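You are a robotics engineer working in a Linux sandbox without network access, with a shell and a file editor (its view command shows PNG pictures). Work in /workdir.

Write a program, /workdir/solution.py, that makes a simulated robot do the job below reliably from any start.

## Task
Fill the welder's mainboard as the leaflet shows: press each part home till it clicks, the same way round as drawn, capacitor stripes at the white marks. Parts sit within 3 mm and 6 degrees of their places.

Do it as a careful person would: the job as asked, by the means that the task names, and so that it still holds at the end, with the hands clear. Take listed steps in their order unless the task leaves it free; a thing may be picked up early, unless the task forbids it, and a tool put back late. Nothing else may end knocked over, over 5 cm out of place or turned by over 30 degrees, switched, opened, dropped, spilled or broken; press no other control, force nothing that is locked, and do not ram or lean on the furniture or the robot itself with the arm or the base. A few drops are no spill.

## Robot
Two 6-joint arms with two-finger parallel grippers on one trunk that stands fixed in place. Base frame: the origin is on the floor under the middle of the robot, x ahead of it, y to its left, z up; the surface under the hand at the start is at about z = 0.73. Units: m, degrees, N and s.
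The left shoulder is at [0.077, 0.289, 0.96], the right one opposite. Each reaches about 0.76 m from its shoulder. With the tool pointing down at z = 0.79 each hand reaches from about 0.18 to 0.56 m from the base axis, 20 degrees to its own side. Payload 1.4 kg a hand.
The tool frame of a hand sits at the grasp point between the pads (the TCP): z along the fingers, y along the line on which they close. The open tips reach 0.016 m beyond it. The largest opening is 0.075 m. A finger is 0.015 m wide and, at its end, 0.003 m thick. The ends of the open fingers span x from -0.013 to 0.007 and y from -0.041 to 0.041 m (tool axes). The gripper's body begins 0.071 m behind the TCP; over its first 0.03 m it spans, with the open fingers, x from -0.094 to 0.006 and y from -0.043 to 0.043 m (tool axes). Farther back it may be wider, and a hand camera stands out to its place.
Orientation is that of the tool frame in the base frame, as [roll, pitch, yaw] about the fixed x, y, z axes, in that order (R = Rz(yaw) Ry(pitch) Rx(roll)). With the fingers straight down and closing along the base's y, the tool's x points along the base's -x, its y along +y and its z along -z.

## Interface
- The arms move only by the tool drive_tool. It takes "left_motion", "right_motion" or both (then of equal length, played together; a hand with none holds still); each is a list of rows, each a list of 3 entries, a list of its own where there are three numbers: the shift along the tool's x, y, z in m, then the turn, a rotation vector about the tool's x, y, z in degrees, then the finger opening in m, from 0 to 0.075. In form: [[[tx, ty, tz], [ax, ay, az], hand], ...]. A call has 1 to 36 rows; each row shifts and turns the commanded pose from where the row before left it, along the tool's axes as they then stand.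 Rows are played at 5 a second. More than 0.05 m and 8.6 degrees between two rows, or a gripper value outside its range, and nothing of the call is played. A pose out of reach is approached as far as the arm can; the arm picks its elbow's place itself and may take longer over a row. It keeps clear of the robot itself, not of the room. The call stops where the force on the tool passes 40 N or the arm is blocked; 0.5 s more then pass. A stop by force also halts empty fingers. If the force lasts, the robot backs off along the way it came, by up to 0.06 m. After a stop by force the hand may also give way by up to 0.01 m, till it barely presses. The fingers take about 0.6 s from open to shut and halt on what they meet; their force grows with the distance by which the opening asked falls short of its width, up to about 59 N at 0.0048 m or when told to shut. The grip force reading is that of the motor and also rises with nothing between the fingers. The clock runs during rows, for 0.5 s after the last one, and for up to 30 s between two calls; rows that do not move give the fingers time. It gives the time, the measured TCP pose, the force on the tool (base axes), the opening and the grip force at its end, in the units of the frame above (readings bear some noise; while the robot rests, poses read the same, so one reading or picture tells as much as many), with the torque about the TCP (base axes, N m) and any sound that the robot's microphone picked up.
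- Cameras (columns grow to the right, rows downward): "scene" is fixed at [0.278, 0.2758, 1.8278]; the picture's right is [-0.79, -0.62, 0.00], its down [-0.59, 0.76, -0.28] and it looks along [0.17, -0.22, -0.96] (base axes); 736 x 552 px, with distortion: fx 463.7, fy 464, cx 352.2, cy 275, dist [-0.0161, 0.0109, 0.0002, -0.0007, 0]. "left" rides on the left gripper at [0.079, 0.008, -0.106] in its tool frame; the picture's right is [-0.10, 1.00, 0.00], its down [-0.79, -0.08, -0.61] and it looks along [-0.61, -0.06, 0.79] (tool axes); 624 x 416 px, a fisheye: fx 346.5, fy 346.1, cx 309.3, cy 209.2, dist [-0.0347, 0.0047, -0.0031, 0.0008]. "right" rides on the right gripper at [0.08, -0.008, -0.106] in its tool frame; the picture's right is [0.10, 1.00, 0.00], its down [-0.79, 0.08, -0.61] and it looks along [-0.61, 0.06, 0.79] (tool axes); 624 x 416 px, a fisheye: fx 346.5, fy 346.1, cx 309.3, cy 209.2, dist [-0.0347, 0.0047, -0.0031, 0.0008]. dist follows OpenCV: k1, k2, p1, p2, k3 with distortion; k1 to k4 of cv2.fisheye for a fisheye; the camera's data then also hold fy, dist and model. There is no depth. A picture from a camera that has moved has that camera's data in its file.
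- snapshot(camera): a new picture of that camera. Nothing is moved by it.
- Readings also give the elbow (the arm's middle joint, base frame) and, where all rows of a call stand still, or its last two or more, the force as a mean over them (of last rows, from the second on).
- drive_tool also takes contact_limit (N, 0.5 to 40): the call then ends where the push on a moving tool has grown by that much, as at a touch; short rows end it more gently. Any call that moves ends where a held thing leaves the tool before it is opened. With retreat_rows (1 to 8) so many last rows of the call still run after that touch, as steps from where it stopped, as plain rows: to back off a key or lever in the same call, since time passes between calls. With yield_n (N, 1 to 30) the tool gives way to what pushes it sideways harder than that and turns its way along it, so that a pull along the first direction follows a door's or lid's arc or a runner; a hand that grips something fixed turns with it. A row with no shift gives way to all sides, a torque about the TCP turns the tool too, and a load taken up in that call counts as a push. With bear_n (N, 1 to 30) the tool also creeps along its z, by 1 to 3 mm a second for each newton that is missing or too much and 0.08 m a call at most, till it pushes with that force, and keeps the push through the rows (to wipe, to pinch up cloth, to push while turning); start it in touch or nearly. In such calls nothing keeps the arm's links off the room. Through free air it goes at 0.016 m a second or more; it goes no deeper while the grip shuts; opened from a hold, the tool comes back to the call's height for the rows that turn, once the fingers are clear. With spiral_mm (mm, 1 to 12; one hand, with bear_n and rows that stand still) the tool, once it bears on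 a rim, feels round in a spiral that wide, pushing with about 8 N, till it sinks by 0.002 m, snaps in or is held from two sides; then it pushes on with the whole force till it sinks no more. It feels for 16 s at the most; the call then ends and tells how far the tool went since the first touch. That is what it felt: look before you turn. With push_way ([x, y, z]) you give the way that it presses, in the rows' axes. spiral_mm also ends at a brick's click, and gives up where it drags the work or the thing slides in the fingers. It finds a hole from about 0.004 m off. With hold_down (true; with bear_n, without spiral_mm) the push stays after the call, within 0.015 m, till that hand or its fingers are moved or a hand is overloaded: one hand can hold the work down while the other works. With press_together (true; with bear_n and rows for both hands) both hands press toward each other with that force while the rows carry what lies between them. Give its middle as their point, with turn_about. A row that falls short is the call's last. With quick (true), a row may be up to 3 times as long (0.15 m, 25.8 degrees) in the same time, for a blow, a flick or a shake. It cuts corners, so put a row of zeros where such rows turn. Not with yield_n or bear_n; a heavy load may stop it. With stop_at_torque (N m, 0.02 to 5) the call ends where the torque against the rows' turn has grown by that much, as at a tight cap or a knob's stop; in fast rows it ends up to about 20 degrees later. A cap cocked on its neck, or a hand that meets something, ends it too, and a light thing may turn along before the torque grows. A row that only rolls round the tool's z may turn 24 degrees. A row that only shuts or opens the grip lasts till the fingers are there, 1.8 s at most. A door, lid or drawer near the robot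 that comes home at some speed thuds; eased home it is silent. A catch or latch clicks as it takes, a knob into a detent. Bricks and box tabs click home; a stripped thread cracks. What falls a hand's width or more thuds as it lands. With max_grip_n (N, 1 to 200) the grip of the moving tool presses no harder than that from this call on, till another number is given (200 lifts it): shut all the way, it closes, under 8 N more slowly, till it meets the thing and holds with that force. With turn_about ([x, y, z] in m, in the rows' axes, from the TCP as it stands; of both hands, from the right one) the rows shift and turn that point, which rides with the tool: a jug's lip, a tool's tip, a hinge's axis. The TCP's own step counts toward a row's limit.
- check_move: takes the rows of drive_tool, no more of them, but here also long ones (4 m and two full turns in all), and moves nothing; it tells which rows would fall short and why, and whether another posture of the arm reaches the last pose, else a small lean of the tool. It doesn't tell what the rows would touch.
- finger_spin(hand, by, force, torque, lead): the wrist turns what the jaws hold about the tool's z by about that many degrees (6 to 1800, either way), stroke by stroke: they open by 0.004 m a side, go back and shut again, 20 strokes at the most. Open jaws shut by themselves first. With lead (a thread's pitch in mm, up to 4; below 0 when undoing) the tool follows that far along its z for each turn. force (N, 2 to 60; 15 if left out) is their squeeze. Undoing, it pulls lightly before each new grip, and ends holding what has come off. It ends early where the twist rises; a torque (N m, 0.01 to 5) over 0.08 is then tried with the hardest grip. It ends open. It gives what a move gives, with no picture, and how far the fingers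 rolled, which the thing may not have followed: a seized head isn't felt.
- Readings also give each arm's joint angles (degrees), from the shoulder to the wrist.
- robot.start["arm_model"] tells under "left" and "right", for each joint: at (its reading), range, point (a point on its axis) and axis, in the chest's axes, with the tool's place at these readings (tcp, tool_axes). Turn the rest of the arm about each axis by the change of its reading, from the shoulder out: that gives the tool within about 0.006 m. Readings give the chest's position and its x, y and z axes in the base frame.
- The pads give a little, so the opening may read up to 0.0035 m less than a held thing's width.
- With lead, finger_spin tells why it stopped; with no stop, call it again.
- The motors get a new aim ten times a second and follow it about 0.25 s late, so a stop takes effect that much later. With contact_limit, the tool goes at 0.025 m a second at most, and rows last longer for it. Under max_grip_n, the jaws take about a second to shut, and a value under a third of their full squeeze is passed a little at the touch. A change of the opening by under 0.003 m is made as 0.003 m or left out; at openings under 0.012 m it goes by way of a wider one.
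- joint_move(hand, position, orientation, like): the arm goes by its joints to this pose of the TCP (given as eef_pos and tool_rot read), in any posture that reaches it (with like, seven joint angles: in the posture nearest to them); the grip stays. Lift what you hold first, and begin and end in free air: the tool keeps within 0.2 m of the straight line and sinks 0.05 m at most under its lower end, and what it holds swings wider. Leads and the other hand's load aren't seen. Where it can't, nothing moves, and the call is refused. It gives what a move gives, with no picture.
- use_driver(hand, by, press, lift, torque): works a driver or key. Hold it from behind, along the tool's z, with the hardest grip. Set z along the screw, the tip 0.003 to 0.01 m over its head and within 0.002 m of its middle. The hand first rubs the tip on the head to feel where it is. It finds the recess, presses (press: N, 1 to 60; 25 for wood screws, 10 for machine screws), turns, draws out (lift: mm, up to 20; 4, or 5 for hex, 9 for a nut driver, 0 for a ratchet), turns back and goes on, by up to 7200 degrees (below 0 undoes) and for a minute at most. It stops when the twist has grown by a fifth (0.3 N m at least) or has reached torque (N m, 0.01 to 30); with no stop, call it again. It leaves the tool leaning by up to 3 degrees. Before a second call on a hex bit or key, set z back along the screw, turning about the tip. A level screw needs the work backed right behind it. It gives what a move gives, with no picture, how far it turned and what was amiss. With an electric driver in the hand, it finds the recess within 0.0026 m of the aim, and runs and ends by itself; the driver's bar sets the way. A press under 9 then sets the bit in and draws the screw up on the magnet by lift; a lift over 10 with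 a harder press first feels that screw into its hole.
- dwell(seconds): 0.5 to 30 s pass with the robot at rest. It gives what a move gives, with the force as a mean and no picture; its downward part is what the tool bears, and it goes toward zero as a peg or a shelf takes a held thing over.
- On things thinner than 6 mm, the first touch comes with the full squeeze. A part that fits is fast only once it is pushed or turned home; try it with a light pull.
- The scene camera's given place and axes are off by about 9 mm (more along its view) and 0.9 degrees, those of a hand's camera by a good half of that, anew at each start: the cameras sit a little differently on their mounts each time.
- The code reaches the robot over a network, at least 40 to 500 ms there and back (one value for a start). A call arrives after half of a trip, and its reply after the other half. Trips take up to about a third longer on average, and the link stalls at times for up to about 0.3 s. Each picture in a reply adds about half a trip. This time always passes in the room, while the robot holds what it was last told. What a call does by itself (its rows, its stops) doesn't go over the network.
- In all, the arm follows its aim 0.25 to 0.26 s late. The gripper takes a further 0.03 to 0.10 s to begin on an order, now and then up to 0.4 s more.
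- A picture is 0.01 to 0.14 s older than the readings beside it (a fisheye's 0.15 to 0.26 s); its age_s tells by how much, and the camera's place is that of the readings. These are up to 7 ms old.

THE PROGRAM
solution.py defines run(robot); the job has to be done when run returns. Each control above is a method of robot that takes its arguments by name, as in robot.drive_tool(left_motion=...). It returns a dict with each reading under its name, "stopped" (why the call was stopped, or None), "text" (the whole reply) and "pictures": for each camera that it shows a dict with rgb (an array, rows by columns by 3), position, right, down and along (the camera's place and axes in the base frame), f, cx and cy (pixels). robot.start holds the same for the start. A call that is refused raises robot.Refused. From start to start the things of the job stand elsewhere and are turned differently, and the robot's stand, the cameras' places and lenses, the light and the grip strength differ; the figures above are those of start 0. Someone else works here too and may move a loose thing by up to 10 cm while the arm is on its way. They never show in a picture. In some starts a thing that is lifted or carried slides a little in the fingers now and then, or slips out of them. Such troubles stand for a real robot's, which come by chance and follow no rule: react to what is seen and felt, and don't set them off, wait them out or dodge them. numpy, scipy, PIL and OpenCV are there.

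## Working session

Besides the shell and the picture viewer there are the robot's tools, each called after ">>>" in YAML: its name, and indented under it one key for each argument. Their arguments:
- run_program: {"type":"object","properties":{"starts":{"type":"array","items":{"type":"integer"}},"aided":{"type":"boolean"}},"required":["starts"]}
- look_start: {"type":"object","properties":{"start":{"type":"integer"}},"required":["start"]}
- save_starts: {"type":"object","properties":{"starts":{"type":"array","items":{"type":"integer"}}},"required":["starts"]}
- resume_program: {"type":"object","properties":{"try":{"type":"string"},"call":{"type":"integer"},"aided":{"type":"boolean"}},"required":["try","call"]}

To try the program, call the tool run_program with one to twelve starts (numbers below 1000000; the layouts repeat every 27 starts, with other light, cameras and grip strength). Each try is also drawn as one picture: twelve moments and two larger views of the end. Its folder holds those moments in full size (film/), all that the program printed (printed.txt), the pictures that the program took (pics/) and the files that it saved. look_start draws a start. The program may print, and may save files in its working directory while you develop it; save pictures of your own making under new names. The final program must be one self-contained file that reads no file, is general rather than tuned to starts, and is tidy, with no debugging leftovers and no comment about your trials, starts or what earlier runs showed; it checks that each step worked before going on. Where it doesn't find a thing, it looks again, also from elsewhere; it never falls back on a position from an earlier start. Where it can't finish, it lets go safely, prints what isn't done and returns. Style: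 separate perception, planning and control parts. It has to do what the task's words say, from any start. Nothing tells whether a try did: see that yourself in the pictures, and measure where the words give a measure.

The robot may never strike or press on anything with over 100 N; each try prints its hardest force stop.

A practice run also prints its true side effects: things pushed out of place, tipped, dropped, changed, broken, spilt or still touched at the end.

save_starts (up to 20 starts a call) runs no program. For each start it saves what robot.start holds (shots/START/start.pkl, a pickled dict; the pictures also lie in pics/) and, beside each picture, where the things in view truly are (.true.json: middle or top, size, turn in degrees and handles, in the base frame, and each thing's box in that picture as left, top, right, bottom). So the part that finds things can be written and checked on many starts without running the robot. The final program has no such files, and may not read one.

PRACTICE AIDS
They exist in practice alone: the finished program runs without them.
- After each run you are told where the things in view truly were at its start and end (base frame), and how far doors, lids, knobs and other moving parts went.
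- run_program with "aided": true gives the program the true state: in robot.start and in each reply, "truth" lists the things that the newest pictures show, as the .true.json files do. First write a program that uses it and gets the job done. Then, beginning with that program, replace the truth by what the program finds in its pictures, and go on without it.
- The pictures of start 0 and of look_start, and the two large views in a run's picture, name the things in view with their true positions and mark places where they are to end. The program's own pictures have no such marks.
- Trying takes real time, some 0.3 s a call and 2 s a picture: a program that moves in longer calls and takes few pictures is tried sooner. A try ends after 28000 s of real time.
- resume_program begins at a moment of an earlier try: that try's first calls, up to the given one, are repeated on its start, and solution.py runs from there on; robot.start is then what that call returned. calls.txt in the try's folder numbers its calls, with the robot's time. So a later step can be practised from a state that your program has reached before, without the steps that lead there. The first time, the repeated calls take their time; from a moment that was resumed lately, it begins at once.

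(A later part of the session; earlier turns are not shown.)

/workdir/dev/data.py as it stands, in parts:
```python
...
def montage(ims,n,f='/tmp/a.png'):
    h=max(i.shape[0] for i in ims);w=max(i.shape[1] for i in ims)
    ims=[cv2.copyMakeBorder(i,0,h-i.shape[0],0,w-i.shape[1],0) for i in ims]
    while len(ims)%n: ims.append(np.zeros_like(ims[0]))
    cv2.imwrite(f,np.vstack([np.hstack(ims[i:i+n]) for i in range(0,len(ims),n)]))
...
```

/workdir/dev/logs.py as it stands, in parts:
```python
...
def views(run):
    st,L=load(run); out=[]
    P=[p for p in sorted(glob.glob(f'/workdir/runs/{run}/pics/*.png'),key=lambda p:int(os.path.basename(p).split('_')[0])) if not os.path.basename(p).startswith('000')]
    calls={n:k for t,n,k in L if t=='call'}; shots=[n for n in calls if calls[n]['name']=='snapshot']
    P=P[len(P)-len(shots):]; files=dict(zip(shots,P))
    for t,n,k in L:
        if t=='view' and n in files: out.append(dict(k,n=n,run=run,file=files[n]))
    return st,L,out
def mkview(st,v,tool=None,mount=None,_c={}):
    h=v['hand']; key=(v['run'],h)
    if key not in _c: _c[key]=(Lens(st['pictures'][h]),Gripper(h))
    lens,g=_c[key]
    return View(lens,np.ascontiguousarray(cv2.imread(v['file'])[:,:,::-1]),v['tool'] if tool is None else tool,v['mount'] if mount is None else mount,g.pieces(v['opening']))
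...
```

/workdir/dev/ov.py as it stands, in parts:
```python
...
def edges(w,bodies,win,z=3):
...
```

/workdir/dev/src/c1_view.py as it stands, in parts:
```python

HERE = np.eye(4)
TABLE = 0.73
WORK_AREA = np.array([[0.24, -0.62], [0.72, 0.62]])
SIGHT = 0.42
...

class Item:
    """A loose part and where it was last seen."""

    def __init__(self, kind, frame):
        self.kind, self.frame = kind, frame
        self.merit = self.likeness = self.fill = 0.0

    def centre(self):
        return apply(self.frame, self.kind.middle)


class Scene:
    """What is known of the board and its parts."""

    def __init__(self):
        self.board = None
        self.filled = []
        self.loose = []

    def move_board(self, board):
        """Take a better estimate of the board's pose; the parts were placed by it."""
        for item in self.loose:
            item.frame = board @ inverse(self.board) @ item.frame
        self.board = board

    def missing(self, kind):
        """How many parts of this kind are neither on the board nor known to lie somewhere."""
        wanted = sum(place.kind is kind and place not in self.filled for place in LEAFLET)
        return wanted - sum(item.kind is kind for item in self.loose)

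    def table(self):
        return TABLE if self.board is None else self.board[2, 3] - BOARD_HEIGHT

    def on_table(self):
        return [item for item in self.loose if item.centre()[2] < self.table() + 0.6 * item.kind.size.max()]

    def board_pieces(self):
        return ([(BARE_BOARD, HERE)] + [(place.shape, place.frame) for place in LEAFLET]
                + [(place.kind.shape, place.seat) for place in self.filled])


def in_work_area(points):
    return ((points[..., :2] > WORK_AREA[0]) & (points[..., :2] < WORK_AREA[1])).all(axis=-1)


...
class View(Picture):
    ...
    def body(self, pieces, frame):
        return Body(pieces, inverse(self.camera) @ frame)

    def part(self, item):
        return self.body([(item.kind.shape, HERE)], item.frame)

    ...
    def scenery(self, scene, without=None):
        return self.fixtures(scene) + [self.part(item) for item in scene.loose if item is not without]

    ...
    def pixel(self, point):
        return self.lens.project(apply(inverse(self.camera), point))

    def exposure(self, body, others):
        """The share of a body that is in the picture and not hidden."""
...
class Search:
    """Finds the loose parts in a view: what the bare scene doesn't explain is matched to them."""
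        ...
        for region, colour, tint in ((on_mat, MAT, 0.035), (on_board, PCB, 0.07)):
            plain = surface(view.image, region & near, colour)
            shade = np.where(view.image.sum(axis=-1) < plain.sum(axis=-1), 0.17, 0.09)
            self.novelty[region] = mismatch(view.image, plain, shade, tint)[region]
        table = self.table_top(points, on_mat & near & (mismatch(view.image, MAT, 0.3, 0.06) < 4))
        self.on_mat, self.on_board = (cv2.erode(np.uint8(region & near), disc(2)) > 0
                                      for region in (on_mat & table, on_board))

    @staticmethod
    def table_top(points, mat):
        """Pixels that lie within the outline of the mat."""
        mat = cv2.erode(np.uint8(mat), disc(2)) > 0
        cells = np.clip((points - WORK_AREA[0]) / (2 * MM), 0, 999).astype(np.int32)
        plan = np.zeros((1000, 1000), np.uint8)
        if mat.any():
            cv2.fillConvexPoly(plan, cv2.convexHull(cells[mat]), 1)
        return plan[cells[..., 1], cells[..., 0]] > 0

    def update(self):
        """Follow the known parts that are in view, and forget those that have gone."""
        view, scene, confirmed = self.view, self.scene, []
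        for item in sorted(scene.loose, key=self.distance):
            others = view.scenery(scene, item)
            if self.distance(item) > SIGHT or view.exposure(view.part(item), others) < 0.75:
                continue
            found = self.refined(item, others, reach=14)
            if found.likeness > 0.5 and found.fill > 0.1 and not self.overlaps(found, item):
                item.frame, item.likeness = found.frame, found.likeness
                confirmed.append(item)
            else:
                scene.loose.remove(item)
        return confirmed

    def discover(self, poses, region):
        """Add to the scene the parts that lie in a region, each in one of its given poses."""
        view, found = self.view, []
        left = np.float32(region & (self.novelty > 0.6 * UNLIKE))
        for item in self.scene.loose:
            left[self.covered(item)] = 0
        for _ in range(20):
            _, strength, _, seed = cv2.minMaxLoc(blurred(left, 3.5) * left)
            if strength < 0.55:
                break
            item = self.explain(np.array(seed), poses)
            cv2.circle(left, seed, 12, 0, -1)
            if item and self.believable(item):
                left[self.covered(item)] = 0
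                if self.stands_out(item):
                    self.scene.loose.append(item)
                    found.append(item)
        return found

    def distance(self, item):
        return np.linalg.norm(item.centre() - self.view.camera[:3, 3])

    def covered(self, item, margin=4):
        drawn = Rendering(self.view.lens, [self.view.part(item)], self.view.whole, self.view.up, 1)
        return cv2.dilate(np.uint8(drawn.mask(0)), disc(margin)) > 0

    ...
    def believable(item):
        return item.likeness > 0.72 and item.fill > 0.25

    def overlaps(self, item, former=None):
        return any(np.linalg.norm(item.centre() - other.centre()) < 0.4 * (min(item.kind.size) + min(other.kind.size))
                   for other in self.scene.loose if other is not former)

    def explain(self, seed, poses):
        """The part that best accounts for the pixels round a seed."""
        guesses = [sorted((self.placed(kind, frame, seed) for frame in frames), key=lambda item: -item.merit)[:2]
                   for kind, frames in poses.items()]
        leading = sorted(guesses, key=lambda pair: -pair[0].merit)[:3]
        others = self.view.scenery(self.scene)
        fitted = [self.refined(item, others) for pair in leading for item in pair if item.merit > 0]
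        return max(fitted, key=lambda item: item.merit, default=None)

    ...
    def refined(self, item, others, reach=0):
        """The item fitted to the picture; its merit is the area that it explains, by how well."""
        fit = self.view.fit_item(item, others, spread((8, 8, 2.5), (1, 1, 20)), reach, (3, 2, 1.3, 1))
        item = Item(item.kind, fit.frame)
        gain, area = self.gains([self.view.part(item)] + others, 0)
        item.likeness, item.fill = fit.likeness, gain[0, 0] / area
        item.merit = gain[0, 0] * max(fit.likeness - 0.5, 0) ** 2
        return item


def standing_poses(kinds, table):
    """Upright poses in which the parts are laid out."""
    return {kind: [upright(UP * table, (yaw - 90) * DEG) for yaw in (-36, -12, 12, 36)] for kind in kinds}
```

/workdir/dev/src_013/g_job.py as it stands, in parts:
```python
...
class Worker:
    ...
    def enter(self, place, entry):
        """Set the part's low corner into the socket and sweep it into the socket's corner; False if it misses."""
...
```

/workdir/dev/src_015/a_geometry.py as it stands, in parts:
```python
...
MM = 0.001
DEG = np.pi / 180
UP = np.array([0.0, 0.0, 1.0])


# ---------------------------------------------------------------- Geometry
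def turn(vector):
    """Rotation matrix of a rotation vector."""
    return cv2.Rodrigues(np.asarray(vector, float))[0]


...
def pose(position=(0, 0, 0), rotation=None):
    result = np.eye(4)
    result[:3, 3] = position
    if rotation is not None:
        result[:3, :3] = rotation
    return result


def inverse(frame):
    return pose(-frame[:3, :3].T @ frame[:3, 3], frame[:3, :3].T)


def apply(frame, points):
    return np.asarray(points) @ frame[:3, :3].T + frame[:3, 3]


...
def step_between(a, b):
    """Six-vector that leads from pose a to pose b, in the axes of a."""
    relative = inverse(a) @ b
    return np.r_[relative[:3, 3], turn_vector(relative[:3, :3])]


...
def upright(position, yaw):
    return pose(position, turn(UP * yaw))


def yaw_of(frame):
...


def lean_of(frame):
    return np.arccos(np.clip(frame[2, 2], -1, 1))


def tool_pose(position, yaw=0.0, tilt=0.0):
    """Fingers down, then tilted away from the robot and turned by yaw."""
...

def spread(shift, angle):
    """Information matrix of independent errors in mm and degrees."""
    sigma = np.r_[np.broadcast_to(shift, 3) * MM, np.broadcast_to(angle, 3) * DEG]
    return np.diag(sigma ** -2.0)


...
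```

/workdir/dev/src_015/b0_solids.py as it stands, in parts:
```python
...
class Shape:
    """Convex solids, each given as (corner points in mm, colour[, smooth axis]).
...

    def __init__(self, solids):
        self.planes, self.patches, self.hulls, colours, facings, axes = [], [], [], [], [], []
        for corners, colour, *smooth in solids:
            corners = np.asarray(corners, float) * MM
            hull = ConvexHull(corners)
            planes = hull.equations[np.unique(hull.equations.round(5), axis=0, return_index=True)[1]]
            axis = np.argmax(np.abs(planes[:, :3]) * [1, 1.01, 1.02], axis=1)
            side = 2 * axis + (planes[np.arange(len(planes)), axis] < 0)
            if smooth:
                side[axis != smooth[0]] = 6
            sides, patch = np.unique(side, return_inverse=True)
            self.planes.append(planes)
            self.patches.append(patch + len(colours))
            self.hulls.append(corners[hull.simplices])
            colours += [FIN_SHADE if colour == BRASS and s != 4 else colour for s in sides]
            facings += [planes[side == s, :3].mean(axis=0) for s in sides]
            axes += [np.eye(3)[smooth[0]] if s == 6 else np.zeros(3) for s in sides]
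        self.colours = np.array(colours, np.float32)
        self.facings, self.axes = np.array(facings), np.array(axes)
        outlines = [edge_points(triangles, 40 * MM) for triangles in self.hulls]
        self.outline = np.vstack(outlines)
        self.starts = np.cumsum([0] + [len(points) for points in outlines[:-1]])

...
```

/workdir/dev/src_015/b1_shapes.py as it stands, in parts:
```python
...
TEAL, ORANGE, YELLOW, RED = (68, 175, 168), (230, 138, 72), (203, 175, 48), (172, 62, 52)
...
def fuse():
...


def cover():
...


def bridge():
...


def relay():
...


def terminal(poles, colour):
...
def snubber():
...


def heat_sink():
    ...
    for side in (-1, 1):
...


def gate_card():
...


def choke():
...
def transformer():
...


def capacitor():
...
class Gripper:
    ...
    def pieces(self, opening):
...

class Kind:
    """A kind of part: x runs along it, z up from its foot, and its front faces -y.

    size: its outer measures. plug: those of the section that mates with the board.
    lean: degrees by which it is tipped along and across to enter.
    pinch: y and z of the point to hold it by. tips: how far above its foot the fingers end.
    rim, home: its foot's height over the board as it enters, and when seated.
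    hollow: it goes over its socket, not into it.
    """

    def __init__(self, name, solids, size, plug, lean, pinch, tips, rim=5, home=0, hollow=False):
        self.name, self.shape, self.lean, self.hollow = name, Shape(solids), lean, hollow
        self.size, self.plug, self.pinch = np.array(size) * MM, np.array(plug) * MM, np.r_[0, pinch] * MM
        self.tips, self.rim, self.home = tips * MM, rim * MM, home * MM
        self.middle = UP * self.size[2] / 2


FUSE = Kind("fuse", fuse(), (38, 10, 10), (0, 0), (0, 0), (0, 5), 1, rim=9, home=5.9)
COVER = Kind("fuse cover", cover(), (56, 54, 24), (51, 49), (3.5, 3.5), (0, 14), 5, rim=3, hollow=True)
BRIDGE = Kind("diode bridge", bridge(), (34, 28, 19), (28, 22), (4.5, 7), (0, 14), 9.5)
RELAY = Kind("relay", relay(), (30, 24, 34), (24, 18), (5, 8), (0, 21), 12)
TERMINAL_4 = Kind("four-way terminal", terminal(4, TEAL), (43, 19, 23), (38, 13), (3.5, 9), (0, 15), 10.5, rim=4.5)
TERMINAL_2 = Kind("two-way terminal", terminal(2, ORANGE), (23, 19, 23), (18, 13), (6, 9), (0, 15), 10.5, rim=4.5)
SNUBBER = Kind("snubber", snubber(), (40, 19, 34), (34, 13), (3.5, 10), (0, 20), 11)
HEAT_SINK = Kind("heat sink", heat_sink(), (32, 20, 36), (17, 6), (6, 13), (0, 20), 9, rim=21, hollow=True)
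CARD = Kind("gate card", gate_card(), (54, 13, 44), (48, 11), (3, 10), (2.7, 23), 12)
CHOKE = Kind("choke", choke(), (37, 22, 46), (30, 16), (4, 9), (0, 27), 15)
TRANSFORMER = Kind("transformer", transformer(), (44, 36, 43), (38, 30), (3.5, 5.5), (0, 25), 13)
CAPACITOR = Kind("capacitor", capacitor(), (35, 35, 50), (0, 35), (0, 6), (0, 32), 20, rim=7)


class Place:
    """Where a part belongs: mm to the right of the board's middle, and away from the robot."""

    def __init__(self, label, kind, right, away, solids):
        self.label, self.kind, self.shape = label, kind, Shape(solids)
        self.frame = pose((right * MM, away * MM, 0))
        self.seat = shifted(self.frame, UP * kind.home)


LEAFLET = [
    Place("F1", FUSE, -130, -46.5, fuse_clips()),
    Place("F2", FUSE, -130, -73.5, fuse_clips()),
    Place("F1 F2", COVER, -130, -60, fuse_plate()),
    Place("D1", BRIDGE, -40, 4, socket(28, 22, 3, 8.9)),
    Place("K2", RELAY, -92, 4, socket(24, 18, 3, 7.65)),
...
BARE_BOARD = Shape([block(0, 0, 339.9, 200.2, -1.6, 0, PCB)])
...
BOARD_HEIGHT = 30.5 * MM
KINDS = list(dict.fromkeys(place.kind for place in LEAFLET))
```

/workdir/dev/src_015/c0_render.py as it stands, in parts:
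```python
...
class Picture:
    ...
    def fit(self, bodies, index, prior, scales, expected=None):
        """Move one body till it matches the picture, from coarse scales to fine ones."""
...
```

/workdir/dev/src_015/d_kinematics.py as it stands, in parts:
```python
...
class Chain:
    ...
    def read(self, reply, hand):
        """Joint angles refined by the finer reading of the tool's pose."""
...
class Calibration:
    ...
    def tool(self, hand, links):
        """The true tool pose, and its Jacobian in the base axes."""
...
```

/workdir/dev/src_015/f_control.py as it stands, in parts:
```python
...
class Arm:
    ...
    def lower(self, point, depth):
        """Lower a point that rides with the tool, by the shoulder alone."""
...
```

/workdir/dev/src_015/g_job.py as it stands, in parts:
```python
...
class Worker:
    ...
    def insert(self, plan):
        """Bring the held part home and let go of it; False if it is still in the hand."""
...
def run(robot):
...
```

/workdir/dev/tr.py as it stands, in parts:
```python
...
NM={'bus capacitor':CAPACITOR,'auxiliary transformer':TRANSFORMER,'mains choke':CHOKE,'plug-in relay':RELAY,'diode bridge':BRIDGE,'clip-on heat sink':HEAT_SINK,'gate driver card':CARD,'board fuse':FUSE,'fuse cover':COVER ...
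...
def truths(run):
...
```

```bash
cd /workdir/dev; cat stat_.py | head -30; python3 stat_.py 015; grep -h "heard" ../runs/015_start*/say.txt | awk '{$1="";print}' | sort | uniq -c | sort -rn | head; grep -B3 -A3 "pop" ../runs/015_start*/say.txt | cut -c1-150 | head -40
```

```text
import re,sys,glob,collections
def blocks(f):
    L=open(f).read().split('\n'); B=[];cur=[]
    for l in L:
        if ' PLAN ' in l and cur: B.append(cur); cur=[]
        cur.append(l)
    B.append(cur); return B
if __name__=='__main__':
  R=collections.defaultdict(list)
  for f in sorted(glob.glob(f'/workdir/runs/{sys.argv[1]}_start*/say.txt')):
    s=f.split('start')[1].split('/')[0]
    if s=='8' and sys.argv[1]=='015': continue
    for b in blocks(f):
        m=re.search(r'PLAN (.*) (left|right) tilt (-?\d+) side (-?\d)',b[0])
        if not m: continue
        out=[];last=''
        for l in b:
            w=l.split()
            if len(w)<2: continue
            if w[1]=='touch': last='t'
            if w[1]=='sweep': last='s'
            if re.match(r'F\d+$',w[1]):
                last=w[1][1:]
            if w[1]=='!!': last+='!'+('b' if 'blocked' in l else 'f' if 'force' in l else 'o')
            if w[1]=='end': out.append(last+'x')
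            if w[1]=='RESULT' and w[-1].isdigit(): out.append(last)
        if out: R[m[1]].append(f"{s}:{m[2][0]}{m[3]}[{' '.join(out)}]")
  for k,v in R.items(): print(k.ljust(6),' '.join(v))
F1     10:l10[6] 11:l15[25!f] 12:l5[13] 13:l10[29x 28] 14:l5[13] 15:l10[13] 16:l5[13] 5:l10[13] 6:l5[13] 7:l10[6] 9:l10[19!f]
F2     10:l20[30x 13] 11:l10[13] 12:l25[13] 13:l0[30x 30x 13] 14:l5[13] 15:l5[30x 30x 30x] 15:l10[6] 16:l30[28] 5:l10[6] 6:l10[13] 7:l10[30x 13] 9:l5[13]
F1 F2  10:l25[19] 11:l20[19] 12:l20[19] 13:l20[19] 14:l20[13] 15:l20[13] 16:l20[19] 5:l20[13] 6:l20[13] 7:l20[19] 9:l20[13]
D1     10:l25[19] 11:l20[19] 12:l25[19] 13:l20[13] 14:l25[19] 15:l20[19] 16:l25[19] 5:l25[19] 6:l25[19] 7:l20[13] 9:l25[19]
K2     10:l20[25] 11:l20[19] 12:l25[24] 13:l20[24] 14:l20[24] 15:l20[25] 16:l20[19] 5:l20[25] 6:l20[24] 7:l20[25] 9:l25[24]
K1     10:l40[19!b] 11:l20[25] 12:l20[25] 13:l20[25] 14:l20[25] 15:l20[25] 16:l20[25] 5:l20[25] 6:l20[25] 7:l20[25] 9:l20[19]
X1     10:r20[19] 11:r20[sx sx sx] 11:r15[19] 12:r10[19] 13:r20[13] 14:r20[19] 15:r20[13] 16:r20[19] 5:r25[19] 6:r20[19] 7:r20[19] 9:r10[sx sx sx] 9:r20[19]
X2     10:r20[19] 11:r20[19] 12:r20[19] 13:r20[19] 14:r20[19] 15:r20[19] 16:r20[19] 5:r5[19] 6:r20[19] 7:r5[13] 9:r20[19]
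C5     10:r35[sx 19!bx 13!bx] 10:l20[19] 11:l20[19] 12:l20[19] 13:l15[19] 14:r35[19!bx 19!bx 19!bx] 14:l20[19] 15:l20[19] 16:l10[19] 5:r40[13!bx 19!bx 19!bx] 5:l20[19] 6:r35[19!bx 19!bx 19!bx] 6:l20[19] 7:l20[19] 9:r30[sx 19]
C6     10:l20[sx 19] 11:r25[19] 12:r25[19] 13:r25[19] 14:r25[19] 15:l20[19] 16:r25[13] 5:r25[13] 6:r20[19] 7:r15[19] 9:r20[13]
Q1     10:r30[19] 11:r30[13] 12:r30[13] 13:r30[22!b] 14:r30[13] 15:r35[13!b] 16:r35[sx 13!bx 19] 5:r35[19] 6:r30[13] 7:r25[13] 9:r30[19]
Q2     10:r25[19] 11:r25[19] 12:r25[13] 13:r25[6x 13] 14:r25[13] 16:r25[19] 5:r25[13] 6:r25[19] 7:r20[13] 9:r25[19]
G1     10:r30[13] 11:r30[13] 12:r30[13] 13:r25[13] 14:r30[13] 15:r30[13] 16:r30[13] 5:r30[13] 6:r30[13] 7:r25[6] 9:r30[13]
G2     10:r20[13] 11:r20[sx 13] 12:r20[19!bx 19!bx 19!bx] 13:r45[13] 14:r30[19!bx 19!bx sx] 15:r25[13] 16:r20[13] 5:r25[13] 6:r20[13] 7:r15[13] 9:r30[13]
L1     10:r35[13!bx 13!b] 11:r35[19!bx 19!f] 13:r35[19!b] 14:r35[19!bx sx 19] 16:r35[sx 19] 5:r40[13!bx 13!bx 13!bx] 5:r35[19!b] 6:r35[19!b] 7:r30[22] 9:r35[13!b]
T1     10:r35[13!b] 11:r35[13!b] 12:r35[13!b] 13:r35[19] 14:r40[13!b] 15:r40[13!bx 13!b] 16:r40[19] 6:r40[13] 7:r35[19] 9:r40[13!b]
C4     10:l40[t!ox 13!b] 11:l40[13!b] 12:r40[13!b] 13:l40[sx 13!b] 14:l40[!ox 13!b] 15:l40[6x sx 13] 16:l40[sx sx sx] 16:l40[6x 13!b] 5:l40[sx 13!b] 6:l40[t!ox 13!b] 7:l40[!fx !f!bx !f!b!fx] 7:l40[13!b] 9:l40[13!b]
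C3     10:l35[13!b] 11:l35[13] 12:l40[6x 6x 6x] 12:l40[6x 6x sx] 12:l40[13] 13:l35[13!b] 14:l40[13] 15:l35[13!b] 16:l40[13!b] 5:l35[13!b] 6:l40[13!b] 7:l35[sx 13] 9:l40[13!b]
C2     10:l30[19] 11:l35[19] 12:l35[13] 13:l30[19] 14:l35[13] 15:l30[19] 16:l35[19] 5:l30[19] 6:l35[13!b] 7:l40[13!b] 9:l35[19]
C1     10:l30[19] 11:l30[19] 13:l30[19] 14:l40[13!b] 15:l30[19] 16:l30[19] 5:l30[19] 6:l30[19] 9:l40[13!b]
    212  heard snap
      1  heard thud, thud
```

```bash
cd /workdir/dev; python3 - <<'E'
import re
def sub(f,a,b,n=1):
    s=open(f).read(); assert s.count(a)>=1,(f,a); assert n==0 or s.count(a)==n,(f,a,s.count(a)); open(f,'w').write(s.replace(a,b))
f='src/b0_solids.py'
sub(f,"def __init__(self, solids):","def __init__(self, solids, scale=1.0):")
sub(f,"corners = np.asarray(corners, float) * MM","corners = np.asarray(corners, float) * scale * MM")
f='src/a_geometry.py'
sub(f,'''def spread(shift, angle):''','''def heading_of(tool):
    return np.arctan2(-tool[0, 1], tool[1, 1])


def tilt_of(tool):
    return np.arctan2(-tool[2, 0], -tool[2, 2])


def angle_between(a, b):
    return np.linalg.norm(step_between(a, b)[3:])


def spread(shift, angle):''')
sub(f,'''def lean_of(frame):
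    return np.arccos(np.clip(frame[2, 2], -1, 1))


''','')
sub(f,"UP = np.array([0.0, 0.0, 1.0])\n","UP = np.array([0.0, 0.0, 1.0])\nHERE = np.eye(4)\n")
sub('src/c1_view.py',"HERE = np.eye(4)\n","")
f='src/b1_shapes.py'
s=open(f).read()
a=s.index("class Kind:"); b=s.index("class Place:")
s=s[:a]+'''class Kind:
    """A kind of part: x runs along it, z up from its foot, and its front faces -y.

    size: its outer measures. plug: those of the section that mates with the board.
    lean: degrees by which it is tipped along and across to enter.
    pinch: y and z of the point to hold it by. tips: how far above its foot the fingers end.
    rim, home: its foot's height over the board as it enters, and when seated.
    hollow: it goes over its socket, not into it. sided: its front differs from its back.
    """

    def __init__(self, shape, size, plug, lean, pinch, tips, rim=5, home=0, hollow=False, sided=False):
        self.base, self.attitude, self.rolls = self, HERE, 0
        self.pieces, self.outline = [(shape, HERE)], shape.outline
        self.size, self.plug, self.pinch = np.array(size) * MM, np.array(plug) * MM, np.r_[0, pinch] * MM
        self.tips, self.rim, self.home = tips * MM, rim * MM, home * MM
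        self.lean, self.hollow, self.sided = lean, hollow, sided
        self.middle, self.round = UP * self.size[2] / 2, size[0] == size[1]
        sides = [turn([90 * DEG, 0, 0]) @ turn(UP * spin * DEG) for spin in range(0, 360, 45 if self.round else 90)]
        self.toppled = [Toppled(self, roll) for roll in sides + [turn([np.pi, 0, 0])] if size[2] > 15]


class Toppled:
    """A kind of part as it rests on its side or its top; attitude is its own frame in a level one."""

    def __init__(self, base, roll):
        faces = ConvexHull((base.outline - base.middle) @ roll.T).equations
        face = faces[np.argmax(faces[:, 2] / faces[:, 3])]
        rotation = turn(np.cross(face[:3], -UP)) @ roll
        points = base.outline @ rotation.T
        self.size = np.ptp(points, axis=0)
        self.base, self.rolls = base, 1 - round(roll[2, 2])
        self.attitude = pose(-points.min(axis=0) - self.size * [0.5, 0.5, 0], rotation)
        self.pieces, self.outline = [(base.pieces[0][0], self.attitude)], apply(self.attitude, base.outline)
        self.middle, self.pinch = UP * self.size[2] / 2, apply(self.attitude, base.pinch)
        self.tips = self.pinch[2] - 10 * MM if self.pinch[2] > 15 * MM else MM
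        self.round = base.round and self.rolls == 2


FUSE = Kind(Shape(fuse()), (38, 10, 10), (37, 0), (5, 0), (0, 5), 1, rim=10.7, home=5.9, hollow=True)
COVER = Kind(Shape(cover()), (56, 54, 24), (51, 49), (3.5, 3.5), (0, 14), 5, rim=3, hollow=True)
BRIDGE = Kind(Shape(bridge(), 0.975), (34, 28, 19), (28, 22), (4.5, 7), (0, 14), 9.5)
RELAY = Kind(Shape(relay()), (30, 24, 34), (24, 18), (5, 8), (0, 21), 12)
TERMINAL_4 = Kind(Shape(terminal(4, TEAL)), (43, 19, 23), (38, 13), (3.5, 9), (0, 15), 10.5, rim=4.5, sided=True)
TERMINAL_2 = Kind(Shape(terminal(2, ORANGE)), (23, 19, 23), (18, 13), (6, 9), (0, 15), 10.5, rim=4.5, sided=True)
SNUBBER = Kind(Shape(snubber()), (40, 19, 34), (34, 13), (3.5, 10), (0, 20), 11)
HEAT_SINK = Kind(Shape(heat_sink()), (32, 20, 36), (17, 6), (6, 13), (0, 20), 9, rim=21, hollow=True)
CARD = Kind(Shape(gate_card()), (54, 13, 44), (48, 11), (3, 10), (2.7, 23), 12, sided=True)
CHOKE = Kind(Shape(choke(), 0.97), (37, 22, 46), (30, 16), (4, 9), (0, 27), 15)
TRANSFORMER = Kind(Shape(transformer()), (44, 36, 43), (38, 30), (3.5, 5.5), (0, 25), 13)
CAPACITOR = Kind(Shape(capacitor(), 0.985), (35, 35, 50), (0, 35), (0, 6), (0, 32), 20, rim=7, sided=True)
for _n, _k in list(globals().items()):  #dev
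    if isinstance(_k, Kind):  #dev
        _k.name, _k.shape = _n.lower(), _k.pieces[0][0]  #dev
        for _i, _t in enumerate(_k.toppled):  #dev
            _t.name = f"{_k.name}/{_i}"  #dev


'''+s[b:]
open(f,'w').write(s)
E
cat > /tmp/q.py <<'E'
import sys; sys.path.insert(0,'/workdir/dev')
import time; t=time.time()
from lib import *
print(time.time()-t)
for k in KINDS:
    print(k.name,[(round(np.degrees(np.arccos(t.attitude[2,2]))),(t.size/MM).round().astype(int).tolist(),round(t.pinch[2]/MM)) for t in k.toppled][:9])
E
python3 /tmp/q.py
```

```text
0.8455212116241455
fuse []
cover [(90, [56, 22, 54], 27), (90, [54, 22, 56], 28), (90, [56, 22, 54], 27), (90, [54, 22, 56], 28), (180, [56, 54, 22], 8)]
bridge [(90, [33, 20, 27], 14), (90, [27, 20, 33], 17), (90, [33, 20, 27], 14), (90, [27, 20, 33], 17), (180, [33, 27, 20], 6)]
relay [(90, [30, 33, 24], 12), (90, [24, 33, 30], 15), (90, [30, 33, 24], 12), (90, [24, 33, 30], 15), (180, [30, 24, 33], 12)]
terminal_4 [(90, [43, 23, 19], 10), (90, [19, 23, 43], 21), (90, [43, 23, 19], 9), (90, [19, 23, 43], 21), (179, [43, 19, 24], 8)]
terminal_2 [(90, [23, 23, 19], 10), (90, [19, 23, 23], 12), (90, [23, 23, 19], 9), (90, [19, 23, 23], 12), (179, [23, 19, 24], 8)]
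snubber [(90, [40, 34, 18], 9), (90, [18, 34, 40], 20), (90, [40, 34, 18], 9), (90, [18, 34, 40], 20), (180, [40, 18, 34], 14)]
heat_sink [(90, [32, 36, 20], 10), (90, [20, 36, 32], 16), (90, [32, 36, 20], 10), (90, [20, 36, 32], 16), (180, [32, 20, 36], 16)]
card [(98, [54, 44, 13], 7), (90, [21, 43, 54], 27), (94, [54, 43, 13], 3), (90, [21, 43, 54], 27), (127, [54, 40, 28], 12)]
choke [(97, [35, 44, 21], 8), (91, [21, 44, 35], 17), (97, [35, 44, 21], 8), (91, [21, 44, 35], 17), (180, [35, 21, 44], 17)]
transformer [(90, [44, 42, 35], 17), (90, [35, 42, 44], 22), (90, [44, 42, 35], 17), (90, [35, 42, 44], 22), (180, [44, 35, 42], 17)]
capacitor [(90, [34, 49, 35], 17), (90, [34, 49, 34], 17), (90, [35, 49, 34], 17), (90, [34, 49, 34], 17), (90, [34, 49, 35], 17), (90, [34, 49, 34], 17), (90, [35, 49, 34], 17), (90, [34, 49, 34], 17), (180, [34, 35, 49], 17)]
```

```bash
cd /workdir/dev; cat > ed.py <<'E'
def sub(f,a,b,n=1):
    s=open(f).read(); assert s.count(a)>=1,(f,a); assert n==0 or s.count(a)==n,(f,a,s.count(a)); open(f,'w').write(s.replace(a,b))
def between(f,a,b,new):
    s=open(f).read(); i=s.index(a); j=s.index(b,i) if b else len(s); open(f,'w').write(s[:i]+new+s[j:])
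E
python3 - <<'E'
from ed import *
f='src/b1_shapes.py'
sub(f,'''        self.toppled = [Toppled(self, roll) for roll in sides + [turn([np.pi, 0, 0])] if size[2] > 15]
''','''        toppled = [Toppled(self, roll) for roll in sides + [turn([np.pi, 0, 0])] if size[2] > 15]
        self.stances = [self] + [stance for stance in toppled if stance.steady]
''')
sub(f,"self.base, self.rolls = base, 1 - round(roll[2, 2])","self.base, self.rolls, self.steady = base, 1 - round(roll[2, 2]), -face[2] > np.cos(10 * DEG)")
sub(f,"for _i, _t in enumerate(_k.toppled):","for _i, _t in enumerate(_k.stances[1:]):")
f='src/c1_view.py'
between(f,"class Item:","def in_work_area",'''class Item:
    """A loose part and where it was last seen; a stray one wasn't found as the parts are laid out."""

    def __init__(self, kind, frame, stray=False):
        self.kind, self.frame, self.stray = kind, frame, stray
        self.merit = self.likeness = self.fill = 0.0

    def centre(self):
        return apply(self.frame, self.kind.middle)

    def squared(self):
        return upright(self.frame[:3, 3], yaw_of(self.frame))


class Scene:
    """What is known of the board and its parts; sought is the part in work, as last known."""

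    def __init__(self):
        self.board = None
        self.filled = []
        self.loose = []
        self.sought = None

    def move_board(self, board):
        """Take a better estimate of the board's pose; the parts were placed by it."""
        for item in self.loose:
            item.frame = board @ inverse(self.board) @ item.frame
        self.board = board

    def items(self, kind):
        return [item for item in self.loose if item.kind.base is kind]

    def missing(self, kind):
        """How many parts of this kind are neither seated nor known to lie somewhere."""
        return sum(place.kind is kind and place not in self.filled for place in LEAFLET) - len(self.items(kind))

    def table(self):
        return self.board[2, 3] - BOARD_HEIGHT

    def on_table(self):
        return [item for item in self.loose if item.frame[2, 3] < self.table() + BOARD_HEIGHT / 2]

    def board_pieces(self):
        return ([(BARE_BOARD, HERE)] + [(place.shape, place.frame) for place in LEAFLET]
                + [(shape, place.seat) for place in self.filled for shape, _ in place.kind.pieces])


''')
sub(f,"return self.body([(item.kind.shape, HERE)], item.frame)","return self.body(item.kind.pieces, item.frame)")
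between(f,"    def update(self):","    def discover(",'''    def run(self):
        """Bring the scene's loose parts up to date; gives those that are confirmed, and the new ones."""
        scene, sought = self.scene, self.scene.sought
        confirmed = self.update()
        poses, level = laid_out_poses(scene.table()), scene.board[2, 3]
        if sought is None or scene.missing(sought.kind.base) <= 0:
            return confirmed, self.discover(poses, self.on_mat)
        found = self.discover({**poses, **stray_poses(sought, scene.table())}, self.on_mat)
        if scene.missing(sought.kind.base) > 0:
            found += self.discover(stray_poses(sought, level + 3 * MM), self.on_board)
        return confirmed, found

    def update(self):
        """Follow the known parts that are in view, and forget those that have gone."""
        view, scene, confirmed = self.view, self.scene, []
        for item in sorted(scene.loose, key=self.distance):
            others = view.scenery(scene, item)
            if self.distance(item) > SIGHT or view.exposure(view.part(item), others) < 0.75:
                continue
            found = self.refined(item, others, reach=14)
            if (found.likeness > 0.5 and found.fill > 0.1 and not self.overlaps(found, item)
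                    and not (item.stray and self.mistaken(found, others))):
                item.frame, item.likeness = found.frame, found.likeness
                confirmed.append(item)
            else:
                scene.loose.remove(item)
        return confirmed

    def mistaken(self, item, others):
        """Whether the same part in another attitude matches clearly better."""
        rival = self.explain(self.view.pixel(item.centre()), stray_poses(item, item.frame[2, 3]), others)
        return rival is not None and rival.merit > 1.25 * item.merit

''')
sub(f,"item = self.explain(np.array(seed), poses)","item = self.explain(np.array(seed), poses, view.scenery(self.scene))")
sub(f,"def explain(self, seed, poses):","def explain(self, seed, poses, others):")
sub(f,'''        leading = sorted(guesses, key=lambda pair: -pair[0].merit)[:3]
        others = self.view.scenery(self.scene)
''','''        leading = sorted(guesses, key=lambda pair: -pair[0].merit)[:3 if len(poses) == len(KINDS) else 5]
''')
sub(f,"item = Item(item.kind, fit.frame)\n","item = Item(item.kind, fit.frame, item.stray)\n")
between(f,"def standing_poses",None,'''def laid_out_poses(table):
    """Upright poses in which the parts are laid out."""
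    return {kind: [upright(UP * table, (yaw - 90) * DEG) for yaw in (-36, -12, 12, 36)] for kind in KINDS}


def stray_poses(last, level):
    """Poses in which a part may have come to rest; of two that look the same, the nearer to its last one."""
    before, poses = last.frame @ last.kind.attitude, {}
    for kind, yaw in itertools.product(last.kind.base.stances, range(0, 360, 24)):
        frame = upright(UP * level, yaw * DEG)
        turns = [angle_between(before, frame @ kind.attitude @ upright(0, half)) for half in (0, np.pi)]
        if kind.base.sided or turns[0] < turns[1] + 15 * DEG:
            poses.setdefault(kind, []).append(frame)
    return poses
''')
E
grep -n "stray" src/*.py | head -30
```

```text
src/c1_view.py:10:    """A loose part and where it was last seen; a stray one wasn't found as the parts are laid out."""
src/c1_view.py:12:    def __init__(self, kind, frame, stray=False):
src/c1_view.py:13:        self.kind, self.frame, self.stray = kind, frame, stray
src/c1_view.py:232:        found = self.discover({**poses, **stray_poses(sought, scene.table())}, self.on_mat)
src/c1_view.py:234:            found += self.discover(stray_poses(sought, level + 3 * MM), self.on_board)
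src/c1_view.py:246:                    and not (item.stray and self.mistaken(found, others))):
src/c1_view.py:255:        rival = self.explain(self.view.pixel(item.centre()), stray_poses(item, item.frame[2, 3]), others)
src/c1_view.py:343:        item = Item(item.kind, fit.frame, item.stray)
src/c1_view.py:355:def stray_poses(last, level):
src/f_control.py:10:# How far a joint strays from where a short move should leave it.
```

```bash
cd /workdir/dev; python3 - <<'E'
from ed import *
f='src/c1_view.py'
sub(f,'''        poses, level = laid_out_poses(scene.table()), scene.board[2, 3]
        if sought is None or scene.missing(sought.kind.base) <= 0:
            return confirmed, self.discover(poses, self.on_mat)
        found = self.discover({**poses, **stray_poses(sought, scene.table())}, self.on_mat)
        if scene.missing(sought.kind.base) > 0:
            found += self.discover(stray_poses(sought, level + 3 * MM), self.on_board)
        return confirmed, found
''','''        poses = laid_out_poses(scene.table())
        if sought is None or scene.missing(sought.kind.base) <= 0:
            return confirmed, self.discover(poses, self.on_mat)
        lost = sought.kind.base
        found = self.discover({**poses, **stray_poses(sought, scene.table())}, self.on_mat, lost)
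        if scene.missing(lost) > 0:
            found += self.discover(stray_poses(sought, scene.board[2, 3] + 3 * MM), self.on_board, lost)
        return confirmed, found
''')
sub(f,"def discover(self, poses, region):","def discover(self, poses, region, lost=None):")
sub(f,'''            if item and self.believable(item):
                left[self.covered(item)] = 0
''','''            if item and item.fill > 0.25 and item.likeness > (0.55 if item.kind.base is lost else 0.72):
                item.stray = item.kind.base is lost
                left[self.covered(item)] = 0
''')
between(f,"    @staticmethod\n    def believable","    def overlaps","")
E
cat > tp.py <<'E'
# toppled search on logged pictures
from tr import *
import time
CASES=[(5,648,671,TRANSFORMER),(12,484,508,CARD),(12,535,558,CHOKE),(12,840,864,CAPACITOR),(14,569,603,CARD),(15,559,596,CHOKE),(7,570,593,CAPACITOR)]
ims=[]
for s,lo,hi,kind in [CASES[int(i)] for i in sys.argv[1].split(',')]:
    run=f'015_start{s}'; st,L,V=views(run); T=truths(run)
    o=[k for t,n,k in L if t=='observe' and n<lo][-1]
    for v in V:
        if not lo<=v['n']<=hi: continue
        tt=[t for t in T.get(v['n'],[]) if NM.get(t['name']) is kind and t['tilt']>30]
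        sc=Scene(); sc.board=o['sboard']; sc.filled=[LEAFLET[i] for i in o['filled']]
        if LEAFLET[len(sc.filled)].kind is not kind and len(sc.filled)<19 and s!=7: sc.filled.append([p for p in LEAFLET if p not in sc.filled][0])
        sc.missing=lambda k,sc=sc:1-sum(i.kind.base is k and i.kind.rolls>0 for i in sc.loose)
        sc.sought=Item(kind,upright((0,0,0),-90*DEG)); w=mkview(st,v); t0=time.time()
        S=Search(w,sc); _,new=S.run()
        if tt: px=w.pixel(np.array(tt[0]['centre'])); 
        print(s,v['n'],v['hand'][0],f'{time.time()-t0:.1f}s','truth',[(np.round(t['centre'],3).tolist(),round(t['yaw']),round(t['tilt']),px.round().tolist()) for t in tt],[(i.kind.name,i.centre().round(3).tolist(),round(yaw_of(i.frame)/DEG),round(float(i.likeness),2),round(float(i.fill),2)) for i in new if i.stray or i.kind.rolls])
        for i in new:
            if i.kind.rolls:
                c=np.clip(w.pixel(i.centre()).astype(int),50,w.lens.size-50); ims+=edges(w,[w.part(i)],np.r_[c-50,c+50],2)
montage(ims[:48],8)
E
OMP_NUM_THREADS=1 python3 tp.py 0,1,2,3,4,5,6
```

```text
Still running in the background as job /tmp/bash_jobs.1000/22ba72fc69a9 (pid 6882).
```

```bash
cat /tmp/bash_jobs.1000/22ba72fc69a9/stdout | cut -c1-260; uptime
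```

```text
 07:01:47 up  9:01,  0 users,  load average: 1.08, 0.91, 0.55
```

```bash
kill -- -$(cat /tmp/bash_jobs.1000/22ba72fc69a9/pid); cd /workdir/dev; export OMP_NUM_THREADS=1; timeout 150 python3 -u tp.py 0 > /tmp/o0 2>&1 & timeout 150 python3 -u tp.py 2 > /tmp/o1 2>&1; wait; cut -c1-250 /tmp/o0 /tmp/o1
```

```text
5 648 r 1.7s truth [([0.599, -0.259, 0.748], -84, 91, [338.0, 145.0])] [('transformer/2', [0.608, -0.234, 0.743], 98, 0.95, 0.69)]
5 650 r 1.5s truth [([0.599, -0.259, 0.748], -84, 91, [487.0, 172.0])] [('transformer/2', [0.609, -0.233, 0.744], 98, 0.97, 0.62)]
5 652 r 1.2s truth [([0.599, -0.259, 0.748], -84, 91, [431.0, 284.0])] [('transformer/2', [0.608, -0.235, 0.743], 99, 0.93, 0.51)]
5 654 r 3.5s truth [([0.599, -0.259, 0.748], -84, 91, [295.0, 282.0])] []
5 656 r 1.3s truth [([0.599, -0.259, 0.748], -84, 91, [156.0, 270.0])] [('transformer/2', [0.608, -0.235, 0.745], 97, 0.96, 0.57)]
5 658 r 18.8s truth [([0.599, -0.259, 0.748], -84, 91, [106.0, 167.0])] [('transformer/2', [0.589, -0.243, 0.735], 98, 0.91, 0.53)]
5 660 r 1.4s truth [([0.599, -0.259, 0.748], -84, 91, [181.0, 172.0])] [('transformer/2', [0.611, -0.234, 0.742], 97, 0.97, 0.62)]
5 662 r 1.4s truth [([0.599, -0.259, 0.748], -84, 91, [461.0, 175.0])] [('transformer/2', [0.607, -0.233, 0.742], 99, 0.97, 0.64)]
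5 665 l 14.3s truth [([0.599, -0.259, 0.748], -84, 91, [-19.0, 188.0])] []
5 667 l 6.7s truth [([0.599, -0.259, 0.748], -84, 91, [-50.0, 198.0])] []
5 669 l 4.8s truth [([0.599, -0.259, 0.748], -84, 91, [-4.0, 273.0])] []
5 671 l 10.6s truth [([0.599, -0.259, 0.748], -84, 91, [38.0, 278.0])] []
12 535 r 8.4s truth [([0.532, -0.252, 0.739], -87, 96, [356.0, 83.0])] [('choke/0', [0.53, -0.264, 0.732], -89, 0.81, 0.4)]
12 537 r 6.2s truth [([0.532, -0.252, 0.739], -87, 96, [505.0, 122.0])] [('choke/0', [0.456, -0.293, 0.734], -86, 0.64, 0.28), ('choke/0', [0.53, -0.263, 0.734], -89, 0.91, 0.37)]
12 539 r 6.5s truth [([0.532, -0.252, 0.739], -87, 96, [445.0, 241.0])] [('choke/0', [0.532, -0.265, 0.733], -89, 0.9, 0.31)]
12 541 r 7.5s truth [([0.532, -0.252, 0.739], -87, 96, [306.0, 232.0])] []
12 543 r 6.5s truth [([0.532, -0.252, 0.739], -87, 96, [159.0, 226.0])] [('choke/0', [0.532, -0.265, 0.733], -88, 0.9, 0.31)]
12 545 r 9.5s truth [([0.532, -0.252, 0.739], -87, 96, [106.0, 113.0])] [('choke/0', [0.533, -0.263, 0.734], -88, 0.88, 0.34)]
12 547 r 12.2s truth [([0.532, -0.252, 0.739], -87, 96, [214.0, 103.0])] [('choke/0', [0.535, -0.261, 0.733], -88, 0.89, 0.36)]
12 549 r 12.7s truth [([0.532, -0.252, 0.739], -87, 96, [455.0, 117.0])] [('choke/0', [0.533, -0.264, 0.731], -89, 0.89, 0.37)]
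12 552 l 5.5s truth [([0.532, -0.252, 0.739], -87, 96, [-27.0, 146.0])] []
12 554 l 4.9s truth [([0.532, -0.252, 0.739], -87, 96, [-59.0, 163.0])] []
12 556 l 1.1s truth [([0.532, -0.252, 0.739], -87, 96, [-14.0, 244.0])] []
12 558 l 3.6s truth [([0.532, -0.252, 0.739], -87, 96, [25.0, 239.0])] []
```

```bash
cd /workdir/dev; export OMP_NUM_THREADS=1; sed -i 's/        if not lo<=v\[.n.\]<=hi: continue/        if not lo<=v["n"]<=hi: continue\n        if not any(NM.get(t["name"]) is kind and t["tilt"]>30 and (np.abs(mkview(st,v).pixel(np.array(t["centre"]))-[312,208])<[280,180]).all() for t in T.get(v["n"],[])): continue/' tp.py; sed -i "s#montage(ims\[:48\],8)#montage(ims[:32],8,f'/tmp/tp{sys.argv[1][0]}.png')#" tp.py; timeout 400 python3 -u tp.py 1,3,6 > /tmp/o0 2>&1 & timeout 400 python3 -u tp.py 4,5 > /tmp/o1 2>&1; wait; cut -c1-250 /tmp/o0 /tmp/o1
```

```text
12 484 r 9.9s truth [([0.46, -0.271, 0.736], -88, 94, [326.0, 50.0])] [('card/0', [0.459, -0.281, 0.731], -89, 0.93, 0.77)]
12 489 r 4.3s truth [([0.46, -0.271, 0.736], -88, 94, [512.0, 57.0])] [('card/0', [0.457, -0.282, 0.732], -89, 0.97, 0.73)]
12 491 r 2.7s truth [([0.46, -0.271, 0.736], -88, 94, [450.0, 196.0])] [('card/0', [0.458, -0.283, 0.73], -89, 0.98, 0.69)]
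12 493 r 2.6s truth [([0.46, -0.271, 0.736], -88, 94, [292.0, 180.0])] [('card/0', [0.455, -0.282, 0.73], -88, 0.97, 0.73)]
12 495 r 2.8s truth [([0.46, -0.271, 0.736], -88, 94, [140.0, 178.0])] [('card/0', [0.457, -0.283, 0.73], -88, 0.95, 0.68)]
12 497 r 5.7s truth [([0.46, -0.271, 0.736], -88, 94, [80.0, 47.0])] [('card/0', [0.46, -0.28, 0.732], -88, 0.91, 0.69)]
12 499 r 9.1s truth [([0.46, -0.271, 0.736], -88, 94, [227.0, 34.0])] [('card/0', [0.462, -0.279, 0.73], -88, 0.95, 0.62)]
12 501 r 4.0s truth [([0.46, -0.271, 0.736], -88, 94, [423.0, 64.0])] [('card/0', [0.458, -0.281, 0.728], -89, 0.96, 0.68)]
12 840 l 11.8s truth [([0.528, 0.319, 0.747], -15, 90, [406.0, 77.0])] [('capacitor/3', [0.538, 0.307, 0.742], 163, 0.95, 0.75), ('capacitor', [0.563, 0.36, 0.75], -93, 0.91, 0.65), ('capacitor', [0.605, 0.256, 0.749], -64, 0.97, 0.73)]
12 843 l 5.9s truth [([0.528, 0.319, 0.747], -15, 90, [334.0, 72.0])] [('capacitor/3', [0.537, 0.307, 0.741], 164, 0.94, 0.78), ('capacitor', [0.562, 0.36, 0.748], -93, 0.98, 0.79), ('capacitor', [0.603, 0.256, 0.749], -63, 0.95, 0.76)]
12 845 l 7.3s truth [([0.528, 0.319, 0.747], -15, 90, [160.0, 104.0])] [('capacitor/3', [0.536, 0.308, 0.747], 165, 0.66, 0.61), ('capacitor', [0.563, 0.356, 0.75], -92, 0.98, 0.82), ('capacitor', [0.605, 0.253, 0.75], -63, 0.98, 0.78)]
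12 847 l 4.9s truth [([0.528, 0.319, 0.747], -15, 90, [212.0, 237.0])] [('capacitor/3', [0.535, 0.308, 0.741], 165, 0.96, 0.68), ('capacitor', [0.605, 0.255, 0.747], -63, 0.98, 0.75)]
12 849 l 3.0s truth [([0.528, 0.319, 0.747], -15, 90, [373.0, 228.0])] [('capacitor/3', [0.536, 0.307, 0.738], 165, 0.96, 0.74), ('capacitor', [0.561, 0.359, 0.748], -91, 0.98, 0.76)]
12 851 l 3.9s truth [([0.528, 0.319, 0.747], -15, 90, [508.0, 225.0])] [('capacitor/3', [0.538, 0.31, 0.743], 164, 0.88, 0.67), ('capacitor', [0.606, 0.26, 0.75], -63, 0.99, 0.71)]
12 853 l 28.6s truth [([0.528, 0.319, 0.747], -15, 90, [568.0, 110.0])] [('capacitor/3', [0.516, 0.313, 0.741], 164, 0.83, 0.63), ('capacitor', [0.584, 0.267, 0.739], -64, 0.99, 0.76), ('capacitor', [0.542, 0.366, 0.747], -96, 0.98, 0.63)]
12 855 l 7.6s truth [([0.528, 0.319, 0.747], -15, 90, [466.0, 88.0])] [('capacitor/3', [0.549, 0.303, 0.745], 164, 0.92, 0.56), ('capacitor', [0.618, 0.252, 0.754], -63, 0.97, 0.74), ('capacitor', [0.576, 0.357, 0.752], -92, 0.98, 0.68)]
12 857 l 5.5s truth [([0.528, 0.319, 0.747], -15, 90, [217.0, 134.0])] [('capacitor/3', [0.537, 0.307, 0.74], 164, 0.94, 0.78), ('capacitor', [0.563, 0.359, 0.748], -92, 0.96, 0.78), ('capacitor', [0.604, 0.256, 0.748], -63, 0.97, 0.76)]
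7 570 l 36.0s truth [([0.699, 0.057, 0.755], -78, 180, [101.0, 187.0])] [('capacitor', [0.556, 0.272, 0.75], -72, 0.95, 0.8), ('capacitor', [0.612, 0.338, 0.748], -83, 0.98, 0.79)]
7 572 l 11.1s truth [([0.699, 0.057, 0.755], -78, 180, [63.0, 235.0])] [('capacitor', [0.553, 0.403, 0.77], -87, 0.95, 0.76), ('capacitor', [0.598, 0.278, 0.763], -71, 0.94, 0.73), ('capacitor', [0.661, 0.344, 0.764], -86, 0.93, 0.73)]
7 574 l 4.2s truth [([0.699, 0.057, 0.755], -78, 180, [116.0, 319.0])] [('capacitor', [0.509, 0.39, 0.749], -86, 0.98, 0.75), ('capacitor', [0.548, 0.272, 0.749], -73, 0.98, 0.75)]
7 576 l 47.6s truth [([0.699, 0.057, 0.755], -78, 180, [169.0, 250.0])] [('capacitor', [0.549, 0.272, 0.746], -72, 0.95, 0.79), ('capacitor', [0.605, 0.338, 0.745], -83, 0.95, 0.76)]
7 579 l 18.8s truth [([0.699, 0.057, 0.755], -78, 180, [152.0, 237.0])] [('capacitor', [0.51, 0.391, 0.748], -86, 0.98, 0.79), ('capacitor', [0.549, 0.273, 0.748], -73, 0.97, 0.77), ('capacitor', [0.605, 0.339, 0.746], -83, 0.98, 0.76)]
7 581 l 5.8s truth [([0.699, 0.057, 0.755], -78, 180, [65.0, 242.0])] [('capacitor', [0.51, 0.392, 0.749], -86, 0.95, 0.79), ('capacitor', [0.605, 0.34, 0.748], -84, 0.98, 0.75), ('capacitor', [0.549, 0.275, 0.751], -72, 0.98, 0.74)]
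7 583 l 4.2s truth [([0.699, 0.057, 0.755], -78, 180, [115.0, 318.0])] [('capacitor', [0.51, 0.39, 0.749], -86, 0.98, 0.75), ('capacitor', [0.549, 0.272, 0.749], -73, 0.98, 0.74)]
7 585 l 9.4s truth [([0.699, 0.057, 0.755], -78, 180, [204.0, 330.0])] [('capacitor', [0.505, 0.39, 0.75], -86, 0.98, 0.67)]
7 587 l 13.3s truth [([0.699, 0.057, 0.755], -78, 180, [319.0, 334.0])] [('capacitor', [0.547, 0.275, 0.75], -73, 0.98, 0.69), ('capacitor', [0.508, 0.394, 0.75], -85, 0.99, 0.69)]
7 589 l 52.3s truth [([0.699, 0.057, 0.755], -78, 180, [349.0, 243.0])] [('capacitor', [0.568, 0.267, 0.759], -71, 0.97, 0.74), ('capacitor/5', [0.41, -0.048, 0.77], 180, 0.82, 0.28)]
7 591 l 23.8s truth [([0.699, 0.057, 0.755], -78, 180, [317.0, 265.0])] [('capacitor', [0.546, 0.274, 0.744], -72, 0.98, 0.76), ('capacitor', [0.505, 0.392, 0.747], -85, 0.98, 0.74), ('capacitor', [0.599, 0.341, 0.746], -82, 0.98, 0.67)]
7 593 l 12.0s truth [([0.699, 0.057, 0.755], -78, 180, [46.0, 208.0])] [('capacitor', [0.511, 0.392, 0.748], -85, 0.98, 0.74), ('capacitor', [0.549, 0.273, 0.748], -73, 0.97, 0.73), ('capacitor', [0.606, 0.339, 0.746], -84, 0.98, 0.74)]
14 569 r 7.1s truth [([0.523, -0.241, 0.736], -91, 94, [307.0, 146.0])] [('card/2', [0.52, -0.239, 0.733], 89, 0.94, 0.62)]
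14 572 r 4.6s truth [([0.523, -0.241, 0.736], -91, 94, [374.0, 77.0])] [('card/2', [0.522, -0.24, 0.733], 89, 0.95, 0.6)]
14 574 r 8.0s truth [([0.523, -0.241, 0.736], -91, 94, [315.0, 109.0])] [('card/2', [0.521, -0.239, 0.733], 89, 0.91, 0.63)]
14 577 r 4.8s truth [([0.523, -0.241, 0.736], -91, 94, [374.0, 81.0])] [('card/2', [0.522, -0.24, 0.732], 89, 0.95, 0.6)]
14 579 r 8.1s truth [([0.523, -0.241, 0.736], -91, 94, [317.0, 110.0])] [('card/2', [0.521, -0.239, 0.733], 89, 0.91, 0.63)]
```

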